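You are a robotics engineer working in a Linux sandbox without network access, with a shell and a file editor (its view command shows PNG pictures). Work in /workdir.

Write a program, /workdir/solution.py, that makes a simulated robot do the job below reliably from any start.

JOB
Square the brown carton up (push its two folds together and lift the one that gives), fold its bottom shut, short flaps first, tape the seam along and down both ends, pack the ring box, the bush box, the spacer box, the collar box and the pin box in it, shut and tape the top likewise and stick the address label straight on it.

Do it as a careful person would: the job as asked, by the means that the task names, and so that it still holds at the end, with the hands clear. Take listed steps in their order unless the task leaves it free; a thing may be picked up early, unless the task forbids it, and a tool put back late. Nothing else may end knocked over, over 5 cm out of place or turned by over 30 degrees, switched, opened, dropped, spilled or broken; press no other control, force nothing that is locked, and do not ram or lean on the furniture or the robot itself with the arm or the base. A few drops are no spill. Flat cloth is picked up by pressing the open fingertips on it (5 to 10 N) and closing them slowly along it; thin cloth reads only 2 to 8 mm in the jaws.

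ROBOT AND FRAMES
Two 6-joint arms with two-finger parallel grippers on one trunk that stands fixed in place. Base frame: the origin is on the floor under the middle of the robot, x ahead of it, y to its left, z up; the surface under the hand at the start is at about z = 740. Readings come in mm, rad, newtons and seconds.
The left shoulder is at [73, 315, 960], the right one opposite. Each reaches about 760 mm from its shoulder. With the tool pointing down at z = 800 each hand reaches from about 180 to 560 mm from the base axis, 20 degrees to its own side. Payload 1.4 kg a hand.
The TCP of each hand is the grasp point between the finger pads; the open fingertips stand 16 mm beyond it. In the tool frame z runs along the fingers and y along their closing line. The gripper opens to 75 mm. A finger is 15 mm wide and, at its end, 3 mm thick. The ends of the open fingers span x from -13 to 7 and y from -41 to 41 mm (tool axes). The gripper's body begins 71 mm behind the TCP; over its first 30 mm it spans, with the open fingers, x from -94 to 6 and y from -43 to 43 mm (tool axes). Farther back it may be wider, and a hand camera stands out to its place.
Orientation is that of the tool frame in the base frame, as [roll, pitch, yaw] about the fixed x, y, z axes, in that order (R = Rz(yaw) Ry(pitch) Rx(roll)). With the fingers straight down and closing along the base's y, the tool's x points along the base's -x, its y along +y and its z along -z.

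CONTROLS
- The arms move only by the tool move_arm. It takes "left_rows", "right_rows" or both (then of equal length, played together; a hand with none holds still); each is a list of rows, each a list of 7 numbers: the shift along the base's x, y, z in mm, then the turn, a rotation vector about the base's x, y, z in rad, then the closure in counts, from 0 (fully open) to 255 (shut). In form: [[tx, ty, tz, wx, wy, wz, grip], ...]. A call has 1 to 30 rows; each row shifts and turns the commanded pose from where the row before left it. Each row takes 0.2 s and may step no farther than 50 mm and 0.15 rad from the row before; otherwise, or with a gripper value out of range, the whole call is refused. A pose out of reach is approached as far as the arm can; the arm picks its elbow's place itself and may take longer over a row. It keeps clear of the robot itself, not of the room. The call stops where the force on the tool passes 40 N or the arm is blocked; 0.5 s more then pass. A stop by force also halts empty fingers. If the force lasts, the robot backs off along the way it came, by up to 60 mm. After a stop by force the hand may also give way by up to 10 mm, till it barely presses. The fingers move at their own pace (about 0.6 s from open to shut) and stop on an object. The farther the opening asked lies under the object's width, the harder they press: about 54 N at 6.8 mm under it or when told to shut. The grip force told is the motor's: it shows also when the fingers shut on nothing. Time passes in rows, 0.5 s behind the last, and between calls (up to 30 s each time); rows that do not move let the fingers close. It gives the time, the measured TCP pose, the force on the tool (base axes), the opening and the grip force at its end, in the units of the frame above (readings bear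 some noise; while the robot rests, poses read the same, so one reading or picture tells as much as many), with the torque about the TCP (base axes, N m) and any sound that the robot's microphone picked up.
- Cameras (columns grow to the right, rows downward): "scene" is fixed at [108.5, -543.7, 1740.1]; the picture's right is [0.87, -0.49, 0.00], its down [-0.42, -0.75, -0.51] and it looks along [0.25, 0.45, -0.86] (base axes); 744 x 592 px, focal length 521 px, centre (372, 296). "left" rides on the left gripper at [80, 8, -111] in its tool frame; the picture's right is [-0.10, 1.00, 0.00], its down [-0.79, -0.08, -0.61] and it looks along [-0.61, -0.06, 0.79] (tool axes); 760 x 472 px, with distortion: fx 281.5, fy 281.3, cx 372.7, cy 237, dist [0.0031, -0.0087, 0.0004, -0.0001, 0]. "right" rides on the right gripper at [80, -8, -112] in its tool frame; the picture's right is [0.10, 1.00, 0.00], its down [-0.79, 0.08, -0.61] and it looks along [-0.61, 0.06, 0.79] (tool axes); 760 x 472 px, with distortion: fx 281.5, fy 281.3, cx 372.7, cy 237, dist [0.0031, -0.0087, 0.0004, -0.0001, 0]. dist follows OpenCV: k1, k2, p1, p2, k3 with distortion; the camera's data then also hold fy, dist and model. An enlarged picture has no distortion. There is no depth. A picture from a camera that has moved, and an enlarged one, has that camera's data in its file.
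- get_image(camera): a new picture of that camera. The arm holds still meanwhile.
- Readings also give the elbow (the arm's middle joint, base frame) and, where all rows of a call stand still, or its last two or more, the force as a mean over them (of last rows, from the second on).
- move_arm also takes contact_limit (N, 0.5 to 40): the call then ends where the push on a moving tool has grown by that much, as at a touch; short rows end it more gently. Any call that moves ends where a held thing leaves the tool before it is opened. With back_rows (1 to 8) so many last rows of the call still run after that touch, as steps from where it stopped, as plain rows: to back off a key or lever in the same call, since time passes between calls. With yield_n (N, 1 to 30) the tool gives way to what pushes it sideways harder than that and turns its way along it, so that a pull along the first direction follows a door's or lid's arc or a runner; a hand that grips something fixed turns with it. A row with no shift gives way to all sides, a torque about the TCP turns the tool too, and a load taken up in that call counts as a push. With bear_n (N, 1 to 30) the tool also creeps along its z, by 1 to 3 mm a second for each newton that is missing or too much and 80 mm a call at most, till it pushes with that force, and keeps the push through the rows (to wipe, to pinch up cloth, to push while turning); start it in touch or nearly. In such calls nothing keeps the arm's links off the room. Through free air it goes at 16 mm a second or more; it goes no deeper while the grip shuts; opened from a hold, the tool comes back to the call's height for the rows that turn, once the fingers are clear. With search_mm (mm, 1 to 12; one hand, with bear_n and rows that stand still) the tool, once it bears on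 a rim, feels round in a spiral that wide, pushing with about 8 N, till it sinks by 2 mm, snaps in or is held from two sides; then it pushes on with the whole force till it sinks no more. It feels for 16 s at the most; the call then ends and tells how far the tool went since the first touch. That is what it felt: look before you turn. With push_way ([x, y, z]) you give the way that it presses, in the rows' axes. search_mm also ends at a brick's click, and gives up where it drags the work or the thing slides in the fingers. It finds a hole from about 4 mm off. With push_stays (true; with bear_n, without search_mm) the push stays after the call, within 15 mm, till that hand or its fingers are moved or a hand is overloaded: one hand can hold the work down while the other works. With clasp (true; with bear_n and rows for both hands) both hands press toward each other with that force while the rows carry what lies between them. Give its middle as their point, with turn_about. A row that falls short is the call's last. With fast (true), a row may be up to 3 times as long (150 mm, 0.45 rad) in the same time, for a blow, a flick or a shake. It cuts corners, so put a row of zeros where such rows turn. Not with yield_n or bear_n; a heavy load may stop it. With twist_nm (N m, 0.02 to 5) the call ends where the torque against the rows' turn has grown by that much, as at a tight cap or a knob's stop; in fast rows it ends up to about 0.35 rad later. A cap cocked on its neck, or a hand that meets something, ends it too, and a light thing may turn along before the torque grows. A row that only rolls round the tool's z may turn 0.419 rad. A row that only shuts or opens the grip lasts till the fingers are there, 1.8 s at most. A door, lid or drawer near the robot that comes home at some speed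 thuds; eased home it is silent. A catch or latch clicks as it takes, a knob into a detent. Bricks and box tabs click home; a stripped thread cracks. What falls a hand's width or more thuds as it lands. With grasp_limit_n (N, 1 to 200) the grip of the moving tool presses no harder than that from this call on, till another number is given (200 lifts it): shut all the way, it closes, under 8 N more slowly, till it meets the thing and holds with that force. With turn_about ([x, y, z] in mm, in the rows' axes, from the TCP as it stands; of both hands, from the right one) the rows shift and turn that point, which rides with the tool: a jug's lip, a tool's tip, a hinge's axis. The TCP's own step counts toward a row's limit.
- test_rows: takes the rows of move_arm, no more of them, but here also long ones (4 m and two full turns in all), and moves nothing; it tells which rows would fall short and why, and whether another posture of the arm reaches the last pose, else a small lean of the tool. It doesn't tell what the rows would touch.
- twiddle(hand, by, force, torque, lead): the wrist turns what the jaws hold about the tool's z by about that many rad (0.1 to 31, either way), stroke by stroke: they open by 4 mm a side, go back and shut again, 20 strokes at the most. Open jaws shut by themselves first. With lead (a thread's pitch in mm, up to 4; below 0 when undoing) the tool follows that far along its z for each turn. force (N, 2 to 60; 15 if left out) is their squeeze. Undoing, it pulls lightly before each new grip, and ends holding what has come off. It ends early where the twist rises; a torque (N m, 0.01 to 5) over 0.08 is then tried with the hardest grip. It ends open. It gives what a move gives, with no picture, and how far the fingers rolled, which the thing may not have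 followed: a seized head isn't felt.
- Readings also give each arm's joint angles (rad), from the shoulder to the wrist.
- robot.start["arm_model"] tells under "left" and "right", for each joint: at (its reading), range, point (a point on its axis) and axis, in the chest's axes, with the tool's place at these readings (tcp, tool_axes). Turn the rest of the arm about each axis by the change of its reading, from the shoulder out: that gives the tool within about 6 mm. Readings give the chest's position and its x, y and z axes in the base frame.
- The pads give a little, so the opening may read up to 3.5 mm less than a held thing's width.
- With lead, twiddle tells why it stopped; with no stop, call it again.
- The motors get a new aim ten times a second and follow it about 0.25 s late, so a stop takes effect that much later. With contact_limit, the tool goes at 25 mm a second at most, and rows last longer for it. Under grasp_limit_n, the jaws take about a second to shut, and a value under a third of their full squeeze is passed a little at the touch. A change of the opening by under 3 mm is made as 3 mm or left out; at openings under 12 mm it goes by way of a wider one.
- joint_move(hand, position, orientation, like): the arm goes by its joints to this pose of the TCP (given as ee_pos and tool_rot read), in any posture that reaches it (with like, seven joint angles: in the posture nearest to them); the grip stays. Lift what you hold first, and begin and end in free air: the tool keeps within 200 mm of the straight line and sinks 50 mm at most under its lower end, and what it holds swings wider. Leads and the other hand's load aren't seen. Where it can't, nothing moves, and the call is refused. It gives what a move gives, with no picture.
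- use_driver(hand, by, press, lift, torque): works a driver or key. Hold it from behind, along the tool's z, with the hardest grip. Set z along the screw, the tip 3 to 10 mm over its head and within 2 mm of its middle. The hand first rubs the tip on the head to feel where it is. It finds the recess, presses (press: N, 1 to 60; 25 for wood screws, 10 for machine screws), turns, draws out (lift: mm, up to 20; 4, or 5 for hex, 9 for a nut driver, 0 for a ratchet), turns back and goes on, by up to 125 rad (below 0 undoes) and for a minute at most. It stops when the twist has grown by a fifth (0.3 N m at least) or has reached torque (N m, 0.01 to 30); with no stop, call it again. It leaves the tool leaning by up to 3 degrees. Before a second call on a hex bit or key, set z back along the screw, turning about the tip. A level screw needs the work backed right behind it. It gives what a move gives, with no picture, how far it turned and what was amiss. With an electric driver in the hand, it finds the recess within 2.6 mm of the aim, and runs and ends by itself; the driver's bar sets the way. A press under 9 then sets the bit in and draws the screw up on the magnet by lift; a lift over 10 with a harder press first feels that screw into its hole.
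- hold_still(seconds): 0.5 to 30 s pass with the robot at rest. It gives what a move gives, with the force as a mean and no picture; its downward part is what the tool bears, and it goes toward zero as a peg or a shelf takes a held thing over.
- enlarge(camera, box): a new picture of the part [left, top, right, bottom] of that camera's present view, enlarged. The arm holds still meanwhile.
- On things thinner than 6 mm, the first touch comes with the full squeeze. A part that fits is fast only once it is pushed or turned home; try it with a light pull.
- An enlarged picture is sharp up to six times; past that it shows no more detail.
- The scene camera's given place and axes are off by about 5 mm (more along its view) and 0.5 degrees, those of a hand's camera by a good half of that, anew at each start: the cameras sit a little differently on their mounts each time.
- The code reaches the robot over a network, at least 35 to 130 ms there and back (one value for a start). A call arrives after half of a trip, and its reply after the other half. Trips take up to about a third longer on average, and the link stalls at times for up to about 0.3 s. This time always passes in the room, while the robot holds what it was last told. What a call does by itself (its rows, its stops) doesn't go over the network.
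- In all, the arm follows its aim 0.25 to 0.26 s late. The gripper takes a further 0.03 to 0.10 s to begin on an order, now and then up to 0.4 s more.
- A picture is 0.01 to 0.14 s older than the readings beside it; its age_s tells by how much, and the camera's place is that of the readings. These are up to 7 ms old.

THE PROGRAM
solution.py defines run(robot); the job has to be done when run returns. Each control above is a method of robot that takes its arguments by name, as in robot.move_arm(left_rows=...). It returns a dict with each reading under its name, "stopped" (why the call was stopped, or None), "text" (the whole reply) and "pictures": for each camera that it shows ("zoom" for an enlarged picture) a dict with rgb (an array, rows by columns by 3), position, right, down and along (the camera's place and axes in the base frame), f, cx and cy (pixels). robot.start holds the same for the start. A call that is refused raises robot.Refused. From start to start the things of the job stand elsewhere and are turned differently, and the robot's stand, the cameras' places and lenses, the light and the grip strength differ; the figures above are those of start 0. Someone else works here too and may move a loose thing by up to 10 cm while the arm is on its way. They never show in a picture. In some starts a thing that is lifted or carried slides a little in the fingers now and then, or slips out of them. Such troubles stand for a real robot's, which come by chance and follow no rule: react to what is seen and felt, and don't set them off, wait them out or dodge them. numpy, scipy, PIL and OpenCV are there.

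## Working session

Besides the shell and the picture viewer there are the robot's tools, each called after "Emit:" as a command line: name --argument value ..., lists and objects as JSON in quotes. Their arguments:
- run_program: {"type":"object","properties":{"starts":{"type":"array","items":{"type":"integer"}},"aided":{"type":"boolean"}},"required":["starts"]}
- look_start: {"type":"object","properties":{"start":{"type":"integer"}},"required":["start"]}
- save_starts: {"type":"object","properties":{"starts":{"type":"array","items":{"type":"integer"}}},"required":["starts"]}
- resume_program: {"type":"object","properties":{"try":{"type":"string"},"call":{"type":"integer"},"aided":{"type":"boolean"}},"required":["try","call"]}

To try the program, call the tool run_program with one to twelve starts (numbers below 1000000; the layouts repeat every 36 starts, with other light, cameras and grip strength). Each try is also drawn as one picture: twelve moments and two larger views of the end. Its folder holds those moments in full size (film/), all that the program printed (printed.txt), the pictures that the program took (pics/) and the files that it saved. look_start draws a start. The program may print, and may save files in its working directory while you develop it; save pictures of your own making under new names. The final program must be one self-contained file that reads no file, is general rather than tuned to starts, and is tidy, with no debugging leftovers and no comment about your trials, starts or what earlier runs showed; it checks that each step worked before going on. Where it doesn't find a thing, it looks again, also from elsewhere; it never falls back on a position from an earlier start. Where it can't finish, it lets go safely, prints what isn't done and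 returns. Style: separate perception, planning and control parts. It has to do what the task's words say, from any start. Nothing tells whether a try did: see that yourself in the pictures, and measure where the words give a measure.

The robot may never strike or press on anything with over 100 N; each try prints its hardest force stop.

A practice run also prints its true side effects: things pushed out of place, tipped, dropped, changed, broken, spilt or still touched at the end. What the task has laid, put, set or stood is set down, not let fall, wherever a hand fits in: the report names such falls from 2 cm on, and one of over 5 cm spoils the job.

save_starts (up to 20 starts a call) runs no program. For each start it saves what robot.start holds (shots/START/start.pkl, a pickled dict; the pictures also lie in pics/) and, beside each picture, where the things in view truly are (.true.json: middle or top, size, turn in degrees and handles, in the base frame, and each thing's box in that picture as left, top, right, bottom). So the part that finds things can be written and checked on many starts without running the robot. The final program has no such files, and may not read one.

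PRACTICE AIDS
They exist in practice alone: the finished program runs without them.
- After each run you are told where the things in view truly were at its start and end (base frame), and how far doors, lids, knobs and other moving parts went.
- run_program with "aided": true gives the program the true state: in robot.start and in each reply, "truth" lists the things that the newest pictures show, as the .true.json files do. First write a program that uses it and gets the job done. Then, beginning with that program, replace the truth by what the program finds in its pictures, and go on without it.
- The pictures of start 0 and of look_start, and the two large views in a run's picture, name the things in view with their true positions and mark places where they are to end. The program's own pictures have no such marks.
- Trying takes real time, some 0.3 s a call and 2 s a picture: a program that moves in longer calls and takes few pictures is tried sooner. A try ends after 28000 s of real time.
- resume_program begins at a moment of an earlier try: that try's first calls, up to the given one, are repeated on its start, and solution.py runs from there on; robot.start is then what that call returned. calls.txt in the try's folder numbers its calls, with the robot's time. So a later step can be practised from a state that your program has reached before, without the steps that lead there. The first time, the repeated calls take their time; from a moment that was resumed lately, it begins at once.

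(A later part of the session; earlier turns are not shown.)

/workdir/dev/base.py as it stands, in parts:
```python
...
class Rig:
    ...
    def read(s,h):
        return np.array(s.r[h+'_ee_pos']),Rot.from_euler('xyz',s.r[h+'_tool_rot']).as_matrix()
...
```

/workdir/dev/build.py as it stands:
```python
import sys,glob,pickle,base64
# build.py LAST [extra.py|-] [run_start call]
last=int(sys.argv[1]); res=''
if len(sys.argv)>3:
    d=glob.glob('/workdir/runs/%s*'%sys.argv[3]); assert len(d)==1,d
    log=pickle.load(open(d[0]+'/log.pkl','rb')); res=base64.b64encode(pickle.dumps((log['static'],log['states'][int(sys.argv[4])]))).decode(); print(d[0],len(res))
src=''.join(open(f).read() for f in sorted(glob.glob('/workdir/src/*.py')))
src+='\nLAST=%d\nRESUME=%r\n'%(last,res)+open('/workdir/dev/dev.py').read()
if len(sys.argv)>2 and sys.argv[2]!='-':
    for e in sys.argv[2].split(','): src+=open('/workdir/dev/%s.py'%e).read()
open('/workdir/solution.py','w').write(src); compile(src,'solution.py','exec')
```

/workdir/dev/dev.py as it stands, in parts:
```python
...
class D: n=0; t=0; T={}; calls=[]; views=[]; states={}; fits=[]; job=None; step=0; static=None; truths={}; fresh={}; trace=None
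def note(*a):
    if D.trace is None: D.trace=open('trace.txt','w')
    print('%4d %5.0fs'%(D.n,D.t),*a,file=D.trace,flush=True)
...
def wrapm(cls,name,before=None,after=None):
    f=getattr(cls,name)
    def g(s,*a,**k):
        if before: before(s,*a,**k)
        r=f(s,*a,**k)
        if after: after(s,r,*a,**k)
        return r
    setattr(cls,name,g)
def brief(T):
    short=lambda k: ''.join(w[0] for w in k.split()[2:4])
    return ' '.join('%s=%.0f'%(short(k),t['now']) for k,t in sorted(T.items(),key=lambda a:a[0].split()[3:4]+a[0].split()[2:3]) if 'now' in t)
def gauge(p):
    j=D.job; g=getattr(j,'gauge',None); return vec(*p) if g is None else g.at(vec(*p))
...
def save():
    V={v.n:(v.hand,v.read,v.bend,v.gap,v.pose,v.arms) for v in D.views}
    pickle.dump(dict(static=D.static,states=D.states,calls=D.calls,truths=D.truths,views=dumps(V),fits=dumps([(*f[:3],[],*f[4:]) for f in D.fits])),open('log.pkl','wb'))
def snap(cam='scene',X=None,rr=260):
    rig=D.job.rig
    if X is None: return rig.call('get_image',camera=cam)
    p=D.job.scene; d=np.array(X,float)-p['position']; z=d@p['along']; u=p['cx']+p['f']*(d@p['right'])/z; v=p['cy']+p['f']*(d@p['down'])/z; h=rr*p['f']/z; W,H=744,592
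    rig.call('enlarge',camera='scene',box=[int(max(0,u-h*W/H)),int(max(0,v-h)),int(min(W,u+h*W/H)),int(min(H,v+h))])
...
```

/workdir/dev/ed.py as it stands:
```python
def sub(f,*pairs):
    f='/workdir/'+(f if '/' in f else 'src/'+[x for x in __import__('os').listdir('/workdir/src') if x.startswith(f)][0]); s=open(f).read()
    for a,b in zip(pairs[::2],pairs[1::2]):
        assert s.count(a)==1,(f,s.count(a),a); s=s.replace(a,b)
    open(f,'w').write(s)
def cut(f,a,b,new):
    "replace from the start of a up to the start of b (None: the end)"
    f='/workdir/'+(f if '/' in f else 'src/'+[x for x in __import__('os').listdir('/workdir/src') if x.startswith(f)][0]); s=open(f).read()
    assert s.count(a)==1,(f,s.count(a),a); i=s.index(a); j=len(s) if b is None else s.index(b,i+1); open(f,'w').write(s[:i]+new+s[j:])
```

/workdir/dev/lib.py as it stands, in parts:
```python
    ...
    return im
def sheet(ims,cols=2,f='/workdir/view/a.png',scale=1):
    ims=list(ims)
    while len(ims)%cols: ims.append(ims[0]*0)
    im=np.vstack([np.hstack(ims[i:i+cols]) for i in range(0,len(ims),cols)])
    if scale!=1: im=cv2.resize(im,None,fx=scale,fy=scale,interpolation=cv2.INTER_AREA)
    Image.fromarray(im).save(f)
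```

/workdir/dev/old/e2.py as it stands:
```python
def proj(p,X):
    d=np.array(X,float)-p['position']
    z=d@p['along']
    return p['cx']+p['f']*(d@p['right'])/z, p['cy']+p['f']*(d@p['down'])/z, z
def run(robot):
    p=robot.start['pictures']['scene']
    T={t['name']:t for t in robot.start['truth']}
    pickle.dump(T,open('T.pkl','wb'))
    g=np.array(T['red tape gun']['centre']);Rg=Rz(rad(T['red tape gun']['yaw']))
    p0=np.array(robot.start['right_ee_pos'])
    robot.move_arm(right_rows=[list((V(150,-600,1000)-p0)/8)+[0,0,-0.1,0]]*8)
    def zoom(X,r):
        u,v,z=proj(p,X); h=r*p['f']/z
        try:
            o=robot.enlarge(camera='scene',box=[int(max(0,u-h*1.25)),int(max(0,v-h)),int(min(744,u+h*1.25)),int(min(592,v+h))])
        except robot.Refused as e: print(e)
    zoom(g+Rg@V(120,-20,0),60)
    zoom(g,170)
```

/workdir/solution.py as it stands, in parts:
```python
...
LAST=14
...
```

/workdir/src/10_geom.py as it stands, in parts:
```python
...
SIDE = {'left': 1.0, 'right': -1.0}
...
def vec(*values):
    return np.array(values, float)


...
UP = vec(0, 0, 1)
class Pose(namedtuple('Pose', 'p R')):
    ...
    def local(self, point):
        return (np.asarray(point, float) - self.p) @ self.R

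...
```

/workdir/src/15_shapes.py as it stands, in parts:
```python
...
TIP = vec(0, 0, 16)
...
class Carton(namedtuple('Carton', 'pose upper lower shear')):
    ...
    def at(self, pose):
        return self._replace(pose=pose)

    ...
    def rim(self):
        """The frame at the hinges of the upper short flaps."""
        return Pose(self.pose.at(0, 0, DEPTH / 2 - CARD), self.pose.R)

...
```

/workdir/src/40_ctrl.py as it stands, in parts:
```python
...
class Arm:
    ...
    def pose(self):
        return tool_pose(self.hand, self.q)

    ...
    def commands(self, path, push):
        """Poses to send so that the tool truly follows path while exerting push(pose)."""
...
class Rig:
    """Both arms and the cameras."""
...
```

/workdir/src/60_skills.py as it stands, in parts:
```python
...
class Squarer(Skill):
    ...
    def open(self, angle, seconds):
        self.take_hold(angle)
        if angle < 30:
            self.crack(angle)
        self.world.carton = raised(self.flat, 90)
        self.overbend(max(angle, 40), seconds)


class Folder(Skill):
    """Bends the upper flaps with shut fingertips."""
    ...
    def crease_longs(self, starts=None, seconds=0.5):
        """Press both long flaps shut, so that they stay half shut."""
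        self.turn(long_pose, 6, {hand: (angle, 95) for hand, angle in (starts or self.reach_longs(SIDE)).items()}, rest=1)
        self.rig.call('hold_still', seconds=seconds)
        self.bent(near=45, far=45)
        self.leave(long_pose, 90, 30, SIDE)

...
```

```bash
cd /workdir; cat dev/e1.py dev/e2.py | cut -c1-240; grep -v "^truly" runs/051_start6/printed.txt | cut -c1-150 | head -40;  grep -v "^truly" runs/043_start6/printed.txt | cut -c1-130 | head -50
```

```text
@guarded
def run(g):
    U={**SHUT_FLAPS,'near':45,'far':45}
    W=TW(g,true_carton(g,U,SHUT_FLAPS,-1)); M=Mover(g,W); print(W.carton.pose.p)
    M.carry(slide_path(W.carton,flat_pose(465,-55,32,W.carton.pose.p[2])),(0,15),11); g.mark('shifted')
    g.see(vec(400,-200,780),330); W.carton=true_carton(g,U,SHUT_FLAPS,-1); print(W.carton.pose.p,W.carton.pose.yaw)
    G=gun_pose(g); P=G@TAPE_GRASP; g.jaws(right=50); M.travel(right=P.shifted(0,0,60)); M.move(70,right=P); g.settle('right'); g.jaws(3,right=0)
    W.held.add('gun'); a=g['right']; a.load=(GUN_WEIGHT,TAPE_GRASP.inverse().at(GUN_MIDDLE)); a.carried=gun_solids(TAPE_GRASP.inverse())
    M.move(80,right=P.shifted(0,0,70)); T=Taper(M,TAPE_GRASP); g.jaws(left=72)
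    M.travel(right=T.hand(-215,-20,-20),left=roof_pose(T.seam,10,95)); M.move(80,left=roof_pose(T.seam,0,68)); g.settle(*SIDE); g.see(T.seam.p,200); g.mark('over')
    for z,f,gap in ((27,5,72),(6,9,60),(1,11,36)):
        g['left'].grip=closure(gap); M.move(50,push={'left':pressing(-f*UP)},rest=1,left=roof_pose(T.seam,0,z))
    T.prop,T.weight=g['left'].aim,11; g.see(T.seam.p,200); g.mark('held')
    T.roll((-160,-TAB,-15),speed=70); g.settle('right'); g.mark('ready')
    for F in (2,3,4,5,6,7):
        heard=T.roll((-WALL,-TAB,-15),push=(F,0),rest=1); print(F,T.roller,heard); T.anchor(0,-WALL)
        if heard: break
    g.mark('stuck')
    T.roll((-WALL,-10,-15),push=(F+.5,0)); print(T.roller); T.anchor(0,-WALL); g.see(T.seam.at(-60,0,0),170)
    T.roll((-WALL-3,-8,-15),(-WALL,18,-15),(-98,20,-15),speed=50); print(T.roller)
    for F in (2,3,4,5,6):
        heard=T.roll((-100,12,-12),push=(0,-F),rest=1); print(F,T.roller,heard)
        if heard: break
    T.roll((-50,12,-10),push=(.5,-F-.5)); print(T.roller); g.see(T.seam.at(-60,0,0),170); g.mem['seam']=T.seam; g.mark('run')
@guarded
def run(g):
    W=TW(g,true_carton(g,SHUT_FLAPS,SHUT_FLAPS,-1)); M=Mover(g,W); W.held.add('gun'); T=Taper(M,TAPE_GRASP); T.seam=g.mem['seam']; S=T.seam
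    print({k:v for k,v in g.T['leaflet'].items()} if 'leaflet' in g.T else '')
    M.move(70,left=[roof_pose(S,6,12),roof_pose(S,40,45)]); g['left'].grip=closure(10)
    M.travel(left=tool_pose('left',vec(-45,10,95,45,88,50))); g.mark('free')
    T.roll((0,12,0),(60,12,15),(113,12,30),push=(.5,-6.5),speed=45); print(T.roller); T.anchor(2,12)
    T.roll((115,18,30),(142,17,50),(146,-14,62),speed=45); g.settle('right'); print(T.roller); g.see(S.p,200); g.mark('round')
    R=g['right'].body._replace(q=solve_arm('right',T.hand(132,-TAB,62))[0])
    P=best_prop(S,body_solids(R)+body_solids(g['right'].body)); print(S.local(P.at(TIP)),solve_arm('left',P))
    M.travel(left=P.shifted(0,0,25)); T.prop,T.weight=P,11
    T.roll((138,-14,62),rest=1); g.see(S.p,200); g.mark('propped')
    for F in (3,4,5,6,7):
        heard=T.roll((WALL,-14,62),push=(-F,0),rest=1); print(F,T.roller,heard); T.anchor(0,WALL)
        if heard: break
    T.roll((WALL,-TAB,62),push=(-F-.7,0)); print(T.roller); g.see(S.p,200); g.mark('stuck')
    T.roll((WALL+6,-TAB,62)); M.move(60,left=P.shifted(0,0,30)); T.prop=None
    M.travel(left=tool_pose('left',vec(-45,10,95,45,88,50)))
    T.roll((190,-10,58),(200,60,45),speed=80); g.see(S.p,200)
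    M.travel(right=T.hand(-150,120,0)); W.held.clear()
    G=flat_pose(325,-330,-82,769); P=G@TAPE_GRASP; W.held.add('gun'); M.travel(right=P.shifted(0,0,50)); M.move(60,right=P.shifted(0,0,-1)); g['right'].load=None; g['right'].carried=[]
    M.move(right=P); g.jaws(3,right=50); M.move(right=P.shifted(0,0,70)); g.see(vec(420,-150,800),330); W.held.clear(); g.mark('gun down')
    M.travel(left=look_pose(S.at(124,0,-30),S.at(280,0,70))); g.shot('left')
[399.1  25.  792.4]
== mark 425 shifted t 676.8
   #426 fb=90 lb=90 rb=90 bt=44 ft=45 lt=88 rt=93 bw=91 lw=89 rw=89 [532.0, -16.0, 792.0] [240.0, 101.0, 4.0] -61.0 90
[455.9 -58.2 792.4] 29.000000000000004
  !! reach right [ 345.5 -371.5  829. ] [  -6.4   10.6  129.7   39.7   90.  -117.4] 0.5
  !! reach right [ 345.5 -371.5  769. ] [  -6.4   20.9  134.3   24.8   90.  -117.4] 0.5
  !! reach right [ 345.5 -371.5  839. ] [  -6.4    9.2  128.6   42.2   90.  -117.4] 0.5
   #439 fb=90 lb=90 rb=90 bt=44 ft=45 lt=88 rt=93 bw=91 lw=89 rw=89 [532.0, -16.0, 792.0] [240.0, 101.0, 4.0] -61.0 90
== mark 439 over t 703.0
   #443 fb=90 lb=90 rb=90 bt=90 ft=89 lt=90 rt=93 bw=91 lw=89 rw=89 [532.0, -16.0, 792.0] [240.0, 101.0, 4.0] -61.0 90
== mark 443 held t 707.8
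== mark 446 ready t 712.5
2 [-140.1   -1.6  -48.8] 
3 [-134.6    1.9  -52. ] 
4 [-133.8    3.2  -52.1] 
  !! 450 heard: rip
5 [-133.8    2.9  -52.1] heard: rip
== mark 450 stuck t 717.7
  !! 451 heard: rip
[-134.     4.7  -12.8]
   #452 fb=90 lb=90 rb=90 bt=90 ft=89 lt=90 rt=93 bw=91 lw=89 rw=89 [532.0, -16.0, 792.0] [240.0, 101.0, 4.0] -61.0 90
[-100.9   -0.8   23.7]
2 [-104.7    2.2   10.9] 
3 [-103.8    2.5   10.1] 
4 [-103.8    2.9    9.6] 
5 [-103.6    3.3    9.3] 
  !! 458 heard: rip
6 [-104.     3.5    8.3] heard: rip
  !! 459 heard: rip, rip
[-58.8   2.6   8.3]
   #460 fb=90 lb=90 rb=90 bt=90 ft=90 lt=90 rt=93 bw=91 lw=89 rw=89 [532.0, -16.0, 792.0] [240.0, 101.0, 4.0] -61.0 90
== mark 460 run t 730.7
  !! 234 heard: snap
```

```bash
cd /workdir; cat >> dev/dev.py <<'E'
def state():
    T=D.fresh; t=T.get('brown carton inside top'); note('      #',*([vec(*t['centre']),t['yaw'],t['tilt']] if t else []),brief(T),*['%s %s'%(h[0],D.job.rig[h].pose.p-D.job.rig[h].aim.p) for h in SIDE])
def filming(cls,name,rows=4,rr=230,X=None):
    "take scene pictures all through that method"
    def on(s,*a,**k): D.film=(rows,rr,X)
    def off(s,r,*a,**k): D.film=None
    wrapm(cls,name,before=on,after=off)
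D.film=None; _send=Rig.send
def send(s,commands,**o):
    if not D.film: return _send(s,commands,**o)
    rows,rr,X=D.film; n=len(next(iter(commands.values()))); heard=''
    for i in range(0,n,rows):
        ok=_send(s,{h:c[i:i+rows] for h,c in commands.items()},**o); heard+=s.heard; stopped=s.stopped
        if n>1: snap(X=D.job.world.carton.pose.p+50*UP if X is None else X(),rr=rr); state()
        s.heard,s.stopped=heard,stopped
        if not ok: return False
    return True
Rig.send=send
E
cat > dev/x1.py <<'E'
def extra(job):
    global LAST
    filming(Folder,'turn',3); filming(Folder,'leave',5); filming(Folder,'reach_longs',30)
    Folder(job.mover).crease_longs(); LAST=-1
E
cat > dev/zm.py <<'E'
import sys,glob,numpy as np,cv2
from PIL import Image
# zm.py RUN kind first last cols width [step]
d=glob.glob('/workdir/runs/%s*'%sys.argv[1])[0]; F=sorted(glob.glob(d+'/pics/*_%s.png'%sys.argv[2]),key=lambda f:int(f.split('/')[-1].split('_')[0])); print(len(F))
a,b,cols,w=map(int,sys.argv[3:7]); F=F[a:b:int(sys.argv[7]) if len(sys.argv)>7 else 1]; ims=[]
for f in F:
    im=np.array(Image.open(f).convert('RGB')); im=cv2.resize(im,(w,int(w*(0.8 if sys.argv[2] in('zoom','scene') else 0.62))),interpolation=cv2.INTER_AREA); cv2.putText(im,f.split('/')[-1][:-4],(4,14),0,0.45,(255,255,0),1); ims.append(im)
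while len(ims)%cols: ims.append(ims[0]*0)
Image.fromarray(np.vstack([np.hstack(ims[i:i+cols]) for i in range(0,len(ims),cols)])).save('/workdir/view/a.png')
E
python3 dev/build.py 3 x1 063_start1 194; awk '$1>=133 && $1<=141' runs/063_start1/trace.txt | cut -c1-420; awk '$1>=259' runs/063_start1/trace.txt | cut -c1-120 | head -9; awk '$1>=62 && $1<=175' runs/063_start20/trace.txt | cut -c1-150
```

```text
 133   216s carton [ 445.1 -108.9    1. ] z 748 up 0.00 shear -87.0 l=-0 r=-0 n=0 f=-1 fit 0.97 moved [-4.9 11.   1. ] err [0.2 0.  0.7] | bb=0 fb=0 lb=0 rb=0 lt=0 bw=178 lw=2 rw=2 0.4s
 133   216s > take_hold 2.0
 139   229s    squeeze 2.0 0 [ 0.2  0.7 -2.7] [-0.3 -0.6 -5.4]
 140   231s   !! stopped stopped in row 7 (left hand): the force on the tool passed its limit at 40 N (the readings are from after the stop); the commanded pose is now the measured one ('left', array([-0.2, -1.4,  0.7]), array([ 4. , 18.7,  2.8])) ('right', array([-1.5,  0.9,  0.4]), array([  0.4, -11. ,  -4.7]))
 140   231s PRINT square the carton up: stopped in row 7 (left hand): the force on the tool passed its limit at 40 N (the readings are from after the stop); the commanded pose is now the measured one
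 140   231s > recover
 259   456s   ! heard: snap, rip
 259   456s    roll (-100, 12, -12) [ 0. -5.] [-99.9   0.8   7.1]
 260   459s   ! heard: rip, rip
 260   459s    roll (-50, 12, -10) (0.5, -5.5) [-52.3   0.5   8. ]
 263   472s   ! heard: rip, rip, rip, rip
 264   474s   ! heard: rip
 264   474s    roll (113, 12, 30) (0.5, -6.5) [113.3  -0.1   8.1]
 264   474s > second_end
 265   478s    roll (146, -14, 62.0)  [145.8   0.9 -19.6]
  62    76s carton [461.1 -49.2   0.8] z 745 up 0.02 shear -87.7 l=-0 r=0 n=-1 f=-3 fit 0.96 moved [ 3.8  1.2 -1.6] err [-13.9   0.8  -1.9] | bb=0 fb=
  62    76s gauge [-16.9  -4.6   0. ] 0.6483187544367489 4.446019636394283
  62    76s flat [460.   35.7 740. ] 0.8 gun [ 392.8 -396.3  769. ] 5.441867838955807 label [602.4 280.3 815. ] {'ring box': array([396.5, 337.3]), 'b
  62    76s layout [410 -35   0] [380 -50   0] [460 -58  32] [400 -50   0] [370  25   0] [460 -58  32] [ 370. -460.  769.] -100.0
  62    76s == 1 make room
  66   110s ring box [396. 336. 760.] 48 err [ 2.8 -2.1  0. ] -0.9 tilt 0
  66   110s > pick left lean 0 gap 75 [396. 336. 760.]/48  2.5 [396. 336. 760.]
  74   120s    gap 53.7
  74   120s > put left lean 0 gap 75 [340. 468. 760.]/60
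  85   136s bush box [301.7 323.  757. ] 112 err [ 4.3 -1.   0. ] 0.2 tilt 0
  85   136s > pick left lean 0 gap 70 [301.7 323.  757. ]/112  2.5 [301.7 323.  757. ]
  93   148s PRINT make room: the grasp missed
  93   148s > recover
  97   152s bush box [348.  249.8 757. ] 114 err [ 3.7 -1.8  0. ] -0.6 tilt 0
 101   160s bush box [348.  251.1 757. ] 115 err [ 3.8 -0.4  0. ] 0.2 tilt 0
 101   160s > pick left lean 0 gap 70 [348.  251.1 757. ]/115  2.5 [348.  251.1 757. ]
 107   168s    gap 47.6
 107   168s > put left lean 0 gap 70 [298. 370. 757.]/90
 118   187s pin box [ 431.6 -545.8  754. ] 21 err [3.3 1.8 0. ] 0.2 tilt 0
 118   187s > pick right lean 12 gap 62 [ 431.6 -545.8  754. ]/21  2.5 [ 431.6 -545.8  754. ]
 125   196s    gap 39.8
 125   196s > put right lean 12 gap 62 [ 452. -496.  754.]/60
 140   220s collar box [638.2 168.3 756. ] 169 err [-3.  -1.6  0. ] 1.8 tilt 0
 140   220s > pick left lean 41 gap 64 [638.2 168.3 756. ]/169  2.5 [638.2 168.3 756. ]
 147   230s    gap 51.7
 147   230s > put left lean 41 gap 64 [438. 370. 756.]/-90
 160   251s red tape gun [ 391.4 -396.8  769. ] 6 err [-4.4  3.   0. ] 0.8 tilt 0
 160   251s > pick right lean 0 gap 50 [ 391.4 -396.8  769. ]/6  4.0 [ 489.1 -370.6  769. ]
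 167   262s    gap 21.8
 167   262s > put right lean 0 gap 50 [ 370. -460.  769.]/-100
 174   275s   ! right hand out of reach, approached as far as the arm can: row 1 (row 1: the arm can't take that pose from this posture; short by 0.0 
 175   276s == 2 square the carton up
Traceback (most recent call last):
  File "/workdir/dev/build.py", line 5, in <module>
    d=glob.glob('/workdir/runs/%s*'%sys.argv[3]); assert len(d)==1,d
                                                         ^^^^^^^^^
AssertionError: ['/workdir/runs/063_start13', '/workdir/runs/063_start1']
```

Emit:
resume_program --try "063_start1" --call 194 --aided true

```text
start 1: the program crashed; ended at 340 s after 0 calls; force stops 1, the hardest at 40 N; side effects: none; picture: runs/064_start1/film.png
truly, at the start (base frame, mm): brown carton middle [441.0, 65.0, 742.0], turned -90.0 degrees; ring box middle [463.0, 315.0, 760.0], turned 2.0 degrees; brown carton inside top [397.0, 65.0, 828.0], turned -90.0 degrees; bush box middle [372.0, 427.0, 757.0], turned 162.0 degrees; spacer box middle [546.0, 300.0, 755.0], turned 70.0 degrees; collar box middle [467.0, 410.0, 756.0], turned 5.0 degrees; pin box middle [531.0, -488.0, 754.0], turned 36.0 degrees; address label middle [664.0, 286.0, 815.0], turned -88.0 degrees; brown carton back bottom flap middle [347.0, -105.0, 752.0], turned to 0.0 degrees (shut 90.0, open 0.0); brown carton front bottom flap middle [347.0, 65.0, 742.0], turned to 0.0 degrees (shut 90.0, open 0.0); brown carton right bottom flap middle [350.0, -140.0, 745.0], turned to -0.0 degrees (shut 90.0, open 0.0); brown carton left bottom flap middle [352.0, 100.0, 749.0], turned to 0.0 degrees (shut 90.0, open 0.0); brown carton back wall middle [440.0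, -105.0, 752.0], turned to 178.0 degrees (shut 90.0, open 0.0); brown carton left wall middle [441.0, 100.0, 749.0], turned to 2.0 degrees (shut 90.0, open 0.0); brown carton back top flap middle [534.0, -106.0, 752.0], turned to 0.0 degrees (shut 90.0, open 0.0); brown carton front top flap middle [535.0, 64.0, 742.0], turned to 0.0 degrees (shut 90.0, open 0.0)
truly, at the end (base frame, mm): brown carton middle [347.0, 30.0, 876.0], turned -89.0 degrees; ring box middle [376.0, 533.0, 760.0], turned 1.0 degrees; brown carton inside top [434.0, 32.0, 921.0], turned -89.0 degrees; bush box middle [372.0, 427.0, 757.0], turned 162.0 degrees; spacer box middle [546.0, 300.0, 755.0], turned 70.0 degrees; collar box middle [467.0, 410.0, 756.0], turned 5.0 degrees; pin box middle [531.0, -488.0, 754.0], turned 36.0 degrees; address label middle [664.0, 286.0, 815.0], turned -88.0 degrees; brown carton right bottom flap middle [437.0, -50.0, 920.0], turned to 93.9 degrees (shut 90.0, open 0.0); brown carton right wall middle [437.0, -93.0, 876.0], turned to 87.8 degrees (shut 90.0, open 0.0); brown carton left bottom flap middle [431.0, 108.0, 921.0], turned to 93.4 degrees (shut 90.0, open 0.0); brown carton left wall middle [432.0, 151.0, 876.0], turned to 87.8 degrees (shut 90.0, open 0.0); brown carton front bottom flap middle [346.0, 30.0, 970.0], turned to -1.3 degrees (shut 90.0, open 0.0); brown carton right top flap middle [437.0, -93.0, 787.0], turned to 0.1 degrees (shut 90.0, open 0.0); brown carton left top flap middle [432.0, 150.0, 787.0], turned to 1.3 degrees (shut 90.0, open 0.0); brown carton back bottom flap middle [522.0, 28.0, 970.0], turned to -1.5 degrees (shut 90.0, open 0.0)
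truly, parts that move: brown carton back bottom flap turns from 90 (shut) to 0 (open) degrees: 0 at the start, -1.5 to 0 on the way, -1.5 at the end; brown carton front bottom flap turns from 90 (shut) to 0 (open) degrees: 0 at the start, -1.3 to 1.1 on the way, -1.3 at the end; brown carton right bottom flap turns from 90 (shut) to 0 (open) degrees: -0 at the start, -0 to 172 on the way, 93.9 at the end; brown carton left bottom flap turns from 90 (shut) to 0 (open) degrees: 0 at the start, 0 to 172 on the way, 93.4 at the end; brown carton back wall turns from 90 (shut) to 0 (open) degrees: 178 at the start, 45 to 178 on the way, 92.2 at the end; brown carton left wall turns from 90 (shut) to 0 (open) degrees: 2 at the start, 2 to 135 on the way, 87.8 at the end; brown carton back top flap turns from 90 (shut) to 0 (open) degrees: 0 at the start, -0.1 to 1.5 on the way, 1.5 at the end; brown carton front top flap turns from 90 (shut) to 0 (open) degrees: 0 at the start, 0 to 0.3 on the way, 0.3 at the end
Traceback (most recent call last):
  File "solution.py", line 2978, in run
    D.job=Job(robot); D.job.scene={k:v for k,v in robot.start['pictures']['scene'].items() if k!='rgb'}
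                                                  ~~~~~~~~~~~~~~~~~~~~~~~^^^^^^^^^
KeyError: 'scene'
```

```bash
cd /workdir; sed -i "s#d=glob.glob('/workdir/runs/%s\*'%sys.argv\[3\])#d=glob.glob('/workdir/runs/%s'%sys.argv[3])#" dev/build.py; sed -i "s#d=glob.glob('/workdir/runs/%s\*'%sys.argv\[1\])\[0\]#d=sorted(glob.glob('/workdir/runs/%s*'%sys.argv[1]))[0]#" dev/zm.py; python3 dev/build.py 3 x1 063_start1 194
```

```text
/workdir/runs/063_start1 117608
```

Emit:
resume_program --try "063_start1" --call 194 --aided true

```text
start 1: the program ran to its end; ended at 359 s after 24 calls; force stops 0; side effects: none; picture: runs/065_start1/film.png
truly, at the start (base frame, mm): brown carton middle [441.0, 65.0, 742.0], turned -90.0 degrees; ring box middle [463.0, 315.0, 760.0], turned 2.0 degrees; brown carton inside top [397.0, 65.0, 828.0], turned -90.0 degrees; bush box middle [372.0, 427.0, 757.0], turned 162.0 degrees; spacer box middle [546.0, 300.0, 755.0], turned 70.0 degrees; collar box middle [467.0, 410.0, 756.0], turned 5.0 degrees; pin box middle [531.0, -488.0, 754.0], turned 36.0 degrees; address label middle [664.0, 286.0, 815.0], turned -88.0 degrees; brown carton back bottom flap middle [347.0, -105.0, 752.0], turned to 0.0 degrees (shut 90.0, open 0.0); brown carton front bottom flap middle [347.0, 65.0, 742.0], turned to 0.0 degrees (shut 90.0, open 0.0); brown carton right bottom flap middle [350.0, -140.0, 745.0], turned to -0.0 degrees (shut 90.0, open 0.0); brown carton left bottom flap middle [352.0, 100.0, 749.0], turned to 0.0 degrees (shut 90.0, open 0.0); brown carton back wall middle [440.0, -105.0, 752.0], turned to 178.0 degrees (shut 90.0, open 0.0); brown carton left wall middle [441.0, 100.0, 749.0], turned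 to 2.0 degrees (shut 90.0, open 0.0); brown carton back top flap middle [534.0, -106.0, 752.0], turned to 0.0 degrees (shut 90.0, open 0.0); brown carton front top flap middle [535.0, 64.0, 742.0], turned to 0.0 degrees (shut 90.0, open 0.0)
truly, at the end (base frame, mm): brown carton middle [390.0, 18.0, 876.0], turned -73.0 degrees; ring box middle [376.0, 533.0, 760.0], turned 1.0 degrees; brown carton inside top [473.0, 44.0, 921.0], turned -73.0 degrees; bush box middle [372.0, 427.0, 757.0], turned 162.0 degrees; spacer box middle [546.0, 300.0, 755.0], turned 70.0 degrees; collar box middle [467.0, 410.0, 756.0], turned 5.0 degrees; pin box middle [531.0, -488.0, 754.0], turned 36.0 degrees; address label middle [664.0, 286.0, 815.0], turned -88.0 degrees; brown carton back bottom flap middle [536.0, 56.0, 964.0], turned to 32.6 degrees (shut 90.0, open 0.0); brown carton left bottom flap middle [449.0, 115.0, 921.0], turned to 93.3 degrees (shut 90.0, open 0.0); brown carton front bottom flap middle [414.0, 25.0, 963.0], turned to 34.8 degrees (shut 90.0, open 0.0); brown carton right bottom flap middle [499.0, -34.0, 920.0], turned to 93.8 degrees (shut 90.0, open 0.0); brown carton left wall middle [438.0, 157.0, 876.0], turned to 87.7 degrees (shut 90.0, open 0.0); brown carton back wall middle [558.0, 63.0, 876.0], turned to 92.3 degrees (shut 90.0, open 0.0); brown carton right wall middle [511.0, -76.0, 876.0], turned to 87.7 degrees (shut 90.0, open 0.0); brown carton left top flap middle [438.0, 156.0, 787.0], turned to 1.3 degrees (shut 90.0, open 0.0)
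truly, parts that move: brown carton back bottom flap turns from 90 (shut) to 0 (open) degrees: 0 at the start, -1.5 to 41.4 on the way, 32.6 at the end; brown carton front bottom flap turns from 90 (shut) to 0 (open) degrees: 0 at the start, -1.3 to 66 on the way, 34.8 at the end; brown carton right bottom flap turns from 90 (shut) to 0 (open) degrees: -0 at the start, -0 to 93.9 on the way, 93.8 at the end; brown carton left bottom flap turns from 90 (shut) to 0 (open) degrees: 0 at the start, 0 to 93.4 on the way, 93.3 at the end; brown carton back wall turns from 90 (shut) to 0 (open) degrees: 178 at the start, 91.8 to 178 on the way, 92.3 at the end; brown carton left wall turns from 90 (shut) to 0 (open) degrees: 2 at the start, 2 to 88.2 on the way, 87.7 at the end; brown carton back top flap turns from 90 (shut) to 0 (open) degrees: 0 at the start, 0 to 1.4 on the way, 1.1 at the end; brown carton front top flap turns from 90 (shut) to 0 (open) degrees: 0 at the start, -8.2 to 0.3 on the way, -1.7 at the end
```

```bash
cd /workdir; cut -c1-170 runs/065*/trace.txt; python3 dev/zm.py 065 zoom 0 12 4 400
```

```text
 194     0s > crease_longs
 197   345s       # bb=-2 fb=-1 lb=93 rb=94 bt=1 bw=92 lw=88 rw=88 l [-1.9 -1.5 -0.1] r [1.7 1.2 2.2]
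 199   346s       # bb=-2 fb=-1 lb=93 rb=94 ft=0 bw=92 lw=88 rw=88 l [ 1.  -1.4  0.5] r [ 0.1 -2.1 -2.5]
 201   348s       # bb=-2 fb=-1 lb=93 rb=94 ft=0 bw=92 lw=88 rw=88 l [ 0.8 -1.1  0.6] r [ 0.4 -1.9 -1.8]
 203   349s       # bb=6 fb=5 lb=93 rb=94 ft=0 bw=92 lw=88 rw=88 l [74.2  2.2 74.9] r [-63.7  -3.9  66.1]
 205   350s       # bb=41 fb=32 lb=93 rb=94 bt=1 bw=92 lw=88 rw=88 l [31.7  1.1 56.6] r [-28.4  -3.1  56.3]
 207   352s       # bb=33 fb=61 lb=93 rb=94 ft=-0 bw=92 lw=88 rw=88 l [-7.5  4.1 14.3] r [-2.8 -3.4 24.5]
 209   353s       # bb=35 fb=66 lb=93 rb=94 ft=-8 bw=92 lw=88 rw=88 l [11.   6.5  6.2] r [-11.3   6.    8.7]
 211   354s       # bb=35 fb=66 lb=93 rb=94 ft=-8 bw=92 lw=88 rw=88 l [11.4  6.4  6.4] r [-11.6   6.2   8.4]
 214   356s       # bb=33 fb=35 lb=93 rb=94 ft=-2 bw=92 lw=88 rw=88 l [ -7.2 -81.6 -53.7] r [  4.6  81.3 -55.7]
 216   358s       # bb=33 fb=35 lb=93 rb=94 lt=1 bw=92 lw=88 rw=88 l [  3.  -26.1 -16.3] r [  4.1  25.7 -16.1]
 218   359s       # bb=33 fb=35 lb=93 rb=94 lt=1 bw=92 lw=88 rw=88 l [0.6 0.1 1.1] r [ 2.3 -0.9 -1.8]
11
```

View /workdir/view/a.png

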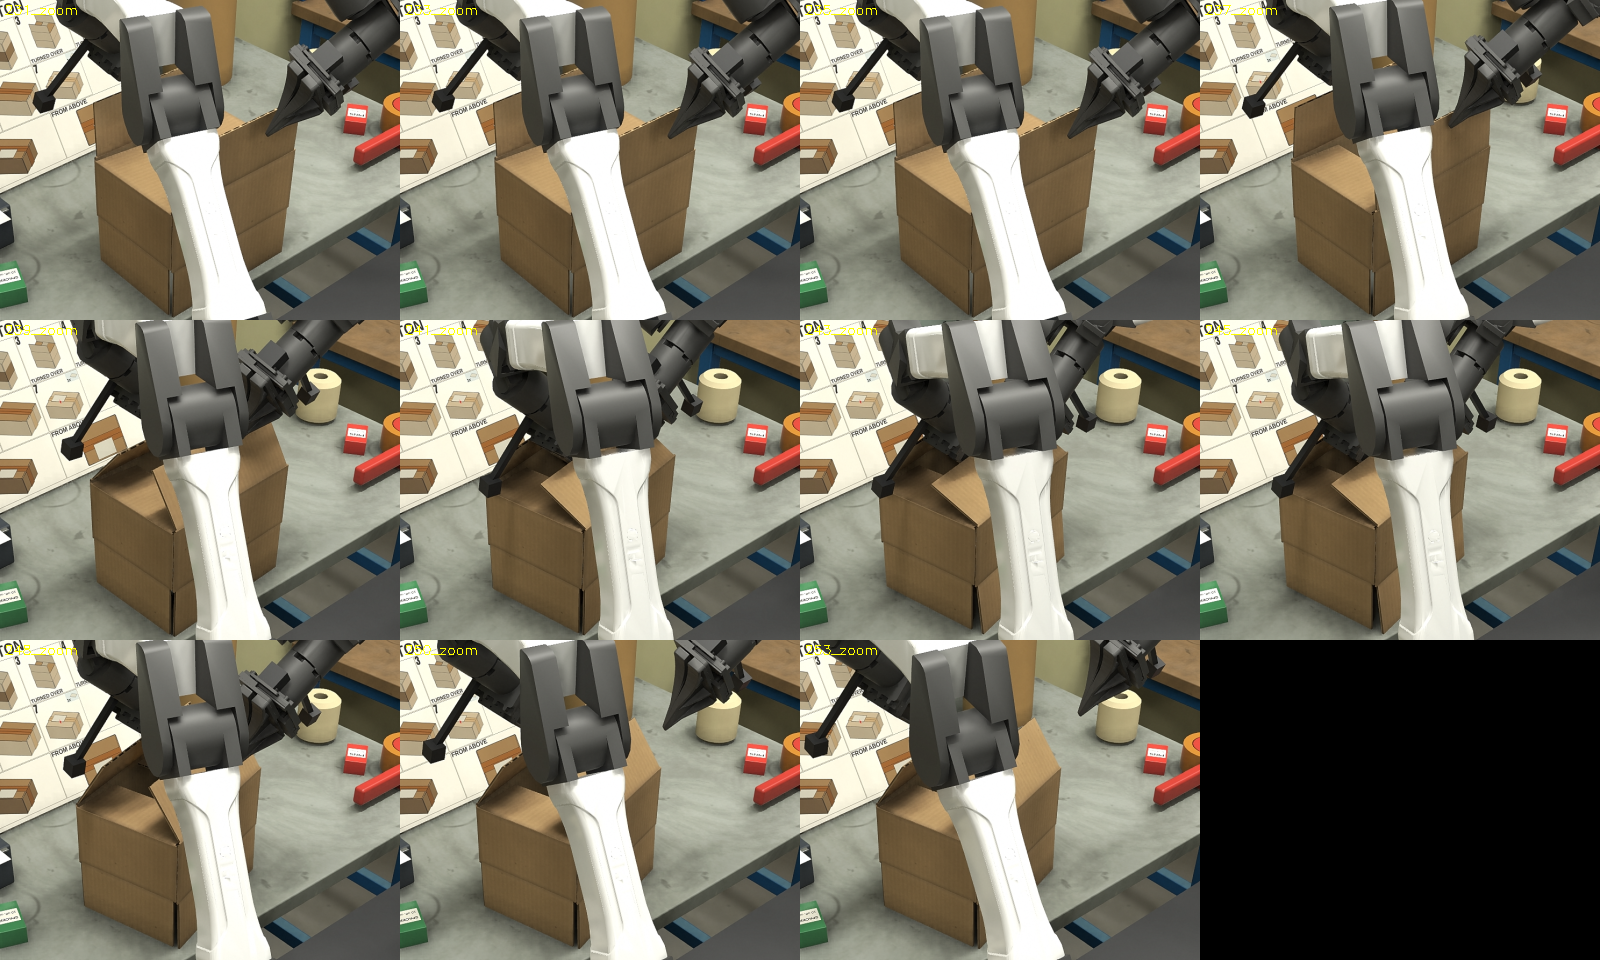

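```bash
cd /workdir; python3 - <<'E'
exec(open('/workdir/dev/ed.py').read())
cut('dev/dev.py',"def state():","def filming","""def state():
    T=D.fresh; c=D.job.world.carton; W=[(k.split()[2][0],c.pose.local(gauge(t['centre'])),t.get('tilt')) for k,t in T.items() if k.endswith(('left wall','right wall','back wall'))]
    note('      #',*['%s%s'%w[:2] for w in sorted(W,key=lambda w:w[0])],brief(T),*['%s %s'%(h[0].upper(),c.rim.local(D.job.rig[h].pose.at(TIP))) for h in SIDE])
""")
E
cat > dev/x1.py <<'E'
def extra(job):
    global LAST
    filming(Folder,'turn',1,170)
    F=Folder(job.mover); F.crease_longs(); LAST=-1
E
python3 dev/build.py 3 x1 063_start1 194
```

```text
/workdir/runs/063_start1 117608
```

Emit:
resume_program --try "063_start1" --call 194 --aided true

```text
start 1: the program ran to its end; ended at 363 s after 32 calls; force stops 0; side effects: none; picture: runs/066_start1/film.png
truly, at the start (base frame, mm): brown carton middle [441.0, 65.0, 742.0], turned -90.0 degrees; ring box middle [463.0, 315.0, 760.0], turned 2.0 degrees; brown carton inside top [397.0, 65.0, 828.0], turned -90.0 degrees; bush box middle [372.0, 427.0, 757.0], turned 162.0 degrees; spacer box middle [546.0, 300.0, 755.0], turned 70.0 degrees; collar box middle [467.0, 410.0, 756.0], turned 5.0 degrees; pin box middle [531.0, -488.0, 754.0], turned 36.0 degrees; address label middle [664.0, 286.0, 815.0], turned -88.0 degrees; brown carton back bottom flap middle [347.0, -105.0, 752.0], turned to 0.0 degrees (shut 90.0, open 0.0); brown carton front bottom flap middle [347.0, 65.0, 742.0], turned to 0.0 degrees (shut 90.0, open 0.0); brown carton right bottom flap middle [350.0, -140.0, 745.0], turned to -0.0 degrees (shut 90.0, open 0.0); brown carton left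 bottom flap middle [352.0, 100.0, 749.0], turned to 0.0 degrees (shut 90.0, open 0.0); brown carton back wall middle [440.0, -105.0, 752.0], turned to 178.0 degrees (shut 90.0, open 0.0); brown carton left wall middle [441.0, 100.0, 749.0], turned to 2.0 degrees (shut 90.0, open 0.0); brown carton back top flap middle [534.0, -106.0, 752.0], turned to 0.0 degrees (shut 90.0, open 0.0); brown carton front top flap middle [535.0, 64.0, 742.0], turned to 0.0 degrees (shut 90.0, open 0.0)
truly, at the end (base frame, mm): brown carton middle [402.0, 22.0, 876.0], turned -72.0 degrees; ring box middle [376.0, 533.0, 760.0], turned 1.0 degrees; brown carton inside top [484.0, 49.0, 921.0], turned -72.0 degrees; bush box middle [372.0, 427.0, 757.0], turned 162.0 degrees; spacer box middle [546.0, 300.0, 755.0], turned 70.0 degrees; collar box middle [467.0, 410.0, 756.0], turned 5.0 degrees; pin box middle [531.0, -488.0, 754.0], turned 36.0 degrees; address label middle [664.0, 286.0, 815.0], turned -88.0 degrees; brown carton back bottom flap middle [548.0, 64.0, 964.0], turned to 30.1 degrees (shut 90.0, open 0.0); brown carton left bottom flap middle [459.0, 121.0, 921.0], turned to 93.3 degrees (shut 90.0, open 0.0); brown carton front bottom flap middle [417.0, 27.0, 967.0], turned to 20.9 degrees (shut 90.0, open 0.0); brown carton left wall middle [447.0, 162.0, 876.0], turned to 87.8 degrees (shut 90.0, open 0.0); brown carton right bottom flap middle [512.0, -28.0, 920.0], turned to 93.7 degrees (shut 90.0, open 0.0); brown carton back wall middle [569.0, 71.0, 876.0], turned to 92.2 degrees (shut 90.0, open 0.0); brown carton right wall middle [524.0, -69.0, 876.0], turned to 87.8 degrees (shut 90.0, open 0.0); brown carton left top flap middle [447.0, 161.0, 787.0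], turned to 1.3 degrees (shut 90.0, open 0.0)
truly, parts that move: brown carton back bottom flap turns from 90 (shut) to 0 (open) degrees: 0 at the start, -1.5 to 56.5 on the way, 30.1 at the end; brown carton front bottom flap turns from 90 (shut) to 0 (open) degrees: 0 at the start, -1.3 to 45.3 on the way, 20.9 at the end; brown carton right bottom flap turns from 90 (shut) to 0 (open) degrees: -0 at the start, -0 to 93.9 on the way, 93.7 at the end; brown carton left bottom flap turns from 90 (shut) to 0 (open) degrees: 0 at the start, 0 to 93.4 on the way, 93.3 at the end; brown carton back wall turns from 90 (shut) to 0 (open) degrees: 178 at the start, 92.2 to 178 on the way, 92.2 at the end; brown carton left wall turns from 90 (shut) to 0 (open) degrees: 2 at the start, 2 to 87.8 on the way, 87.8 at the end; brown carton back top flap turns from 90 (shut) to 0 (open) degrees: 0 at the start, 0 to 1.4 on the way, 1.4 at the end; brown carton front top flap turns from 90 (shut) to 0 (open) degrees: 0 at the start, -0.1 to 5.7 on the way, 5.7 at the end
```

```bash
cd /workdir; cut -c12-200 runs/066*/trace.txt | sed 's/ [lr]b=9.//g;s/ .w=..//g'; grep gauge runs/063_start1/trace.txt
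```

```text
 > crease_longs
       # b[85.4 -1.9 -0. ] l[ -1.  123.   -1.2] r[  -1.2 -121.    -1.1] bb=-2 fb=-1 bt=1 L [111.4  14.5  74. ] R [-105.1  -14.9   73.2]
       # b[84.4 -1.8 -0. ] l[ -3.  123.1  -1.3] r[  -2.2 -121.    -1.1] bb=0 fb=-0 ft=0 L [99.9 13.8 75.2] R [-92.  -14.3  73. ]
       # b[90.4  1.   0.1] l[  0.  123.   -1.2] r[   8.8 -120.2   -1. ] bb=6 fb=5 ft=0 L [92.8 14.  80.1] R [-77.5 -16.6  72.7]
       # b[91.5  4.   0.1] l[ -1.9 124.   -1.2] r[  11.8 -119.3   -0.9] bb=15 fb=12 ft=0 L [77.9 15.  76.3] R [-67.  -16.9  72. ]
       # b[91.5  5.   0.1] l[ -2.9 124.1  -1.3] r[  11.8 -119.3   -0.9] bb=25 fb=23 ft=0 L [63.9 14.8 71.7] R [-55.5 -17.2  67.7]
       # b[91.5  5.   0.1] l[ -2.9 124.1  -1.3] r[  11.9 -118.3   -0.9] bb=42 fb=34 bt=1 L [46.5 14.8 60.8] R [-44.1 -16.3  62.6]
       # b[91.5  5.   0.1] l[ -2.9 124.1  -1.3] r[  11.9 -118.3   -0.9] bb=56 fb=45 bt=1 L [31.9 13.3 50.5] R [-33.3 -16.1  53.4]
       # b[130.1  33.2   0.6] l[ 14.2 130.7  -1. ] r[  77.2 -103.7   -0.1] bb=30 fb=26 ft=1 L [ 4.9 16.6 28. ] R [-19.5 -20.2  39.7]
       # b[132.3  42.2   0.6] l[ 11.3 134.8  -1.1] r[ 85.3 -97.9   0. ] bb=30 fb=25 ft=1 L [ 5.1 18.3 28.6] R [-20.2 -26.   19. ]
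       # b[131.3  41.2   0.6] l[ 10.3 133.8  -1.1] r[ 85.3 -97.9   0. ] bb=30 fb=28 ft=2 L [12.9 19.3 28.4] R [-26.2 -26.4   6.3]
       # b[127.3  40.3   0.5] l[  6.2 132.9  -1.1] r[ 81.3 -98.8  -0. ] bb=30 fb=38 ft=4 L [22.4 21.8 21.5] R [-30.8 -21.6   5.6]
       # b[125.3  39.3   0.5] l[  5.2 132.9  -1.2] r[ 79.3 -99.7  -0. ] bb=30 fb=42 ft=6 L [26.6 22.8 17.8] R [-33.8 -18.5   5. ]
       # b[125.3  39.3   0.5] l[  4.2 131.9  -1.2] r[ 79.3 -99.7  -0. ] bb=30 fb=44 ft=6 L [28.8 23.2 15.6] R [-34.3 -18.2   5.3]
  62    77s gauge [-15.2  -1.8   0. ] -0.5165654072171373 3.0547179786942706
```

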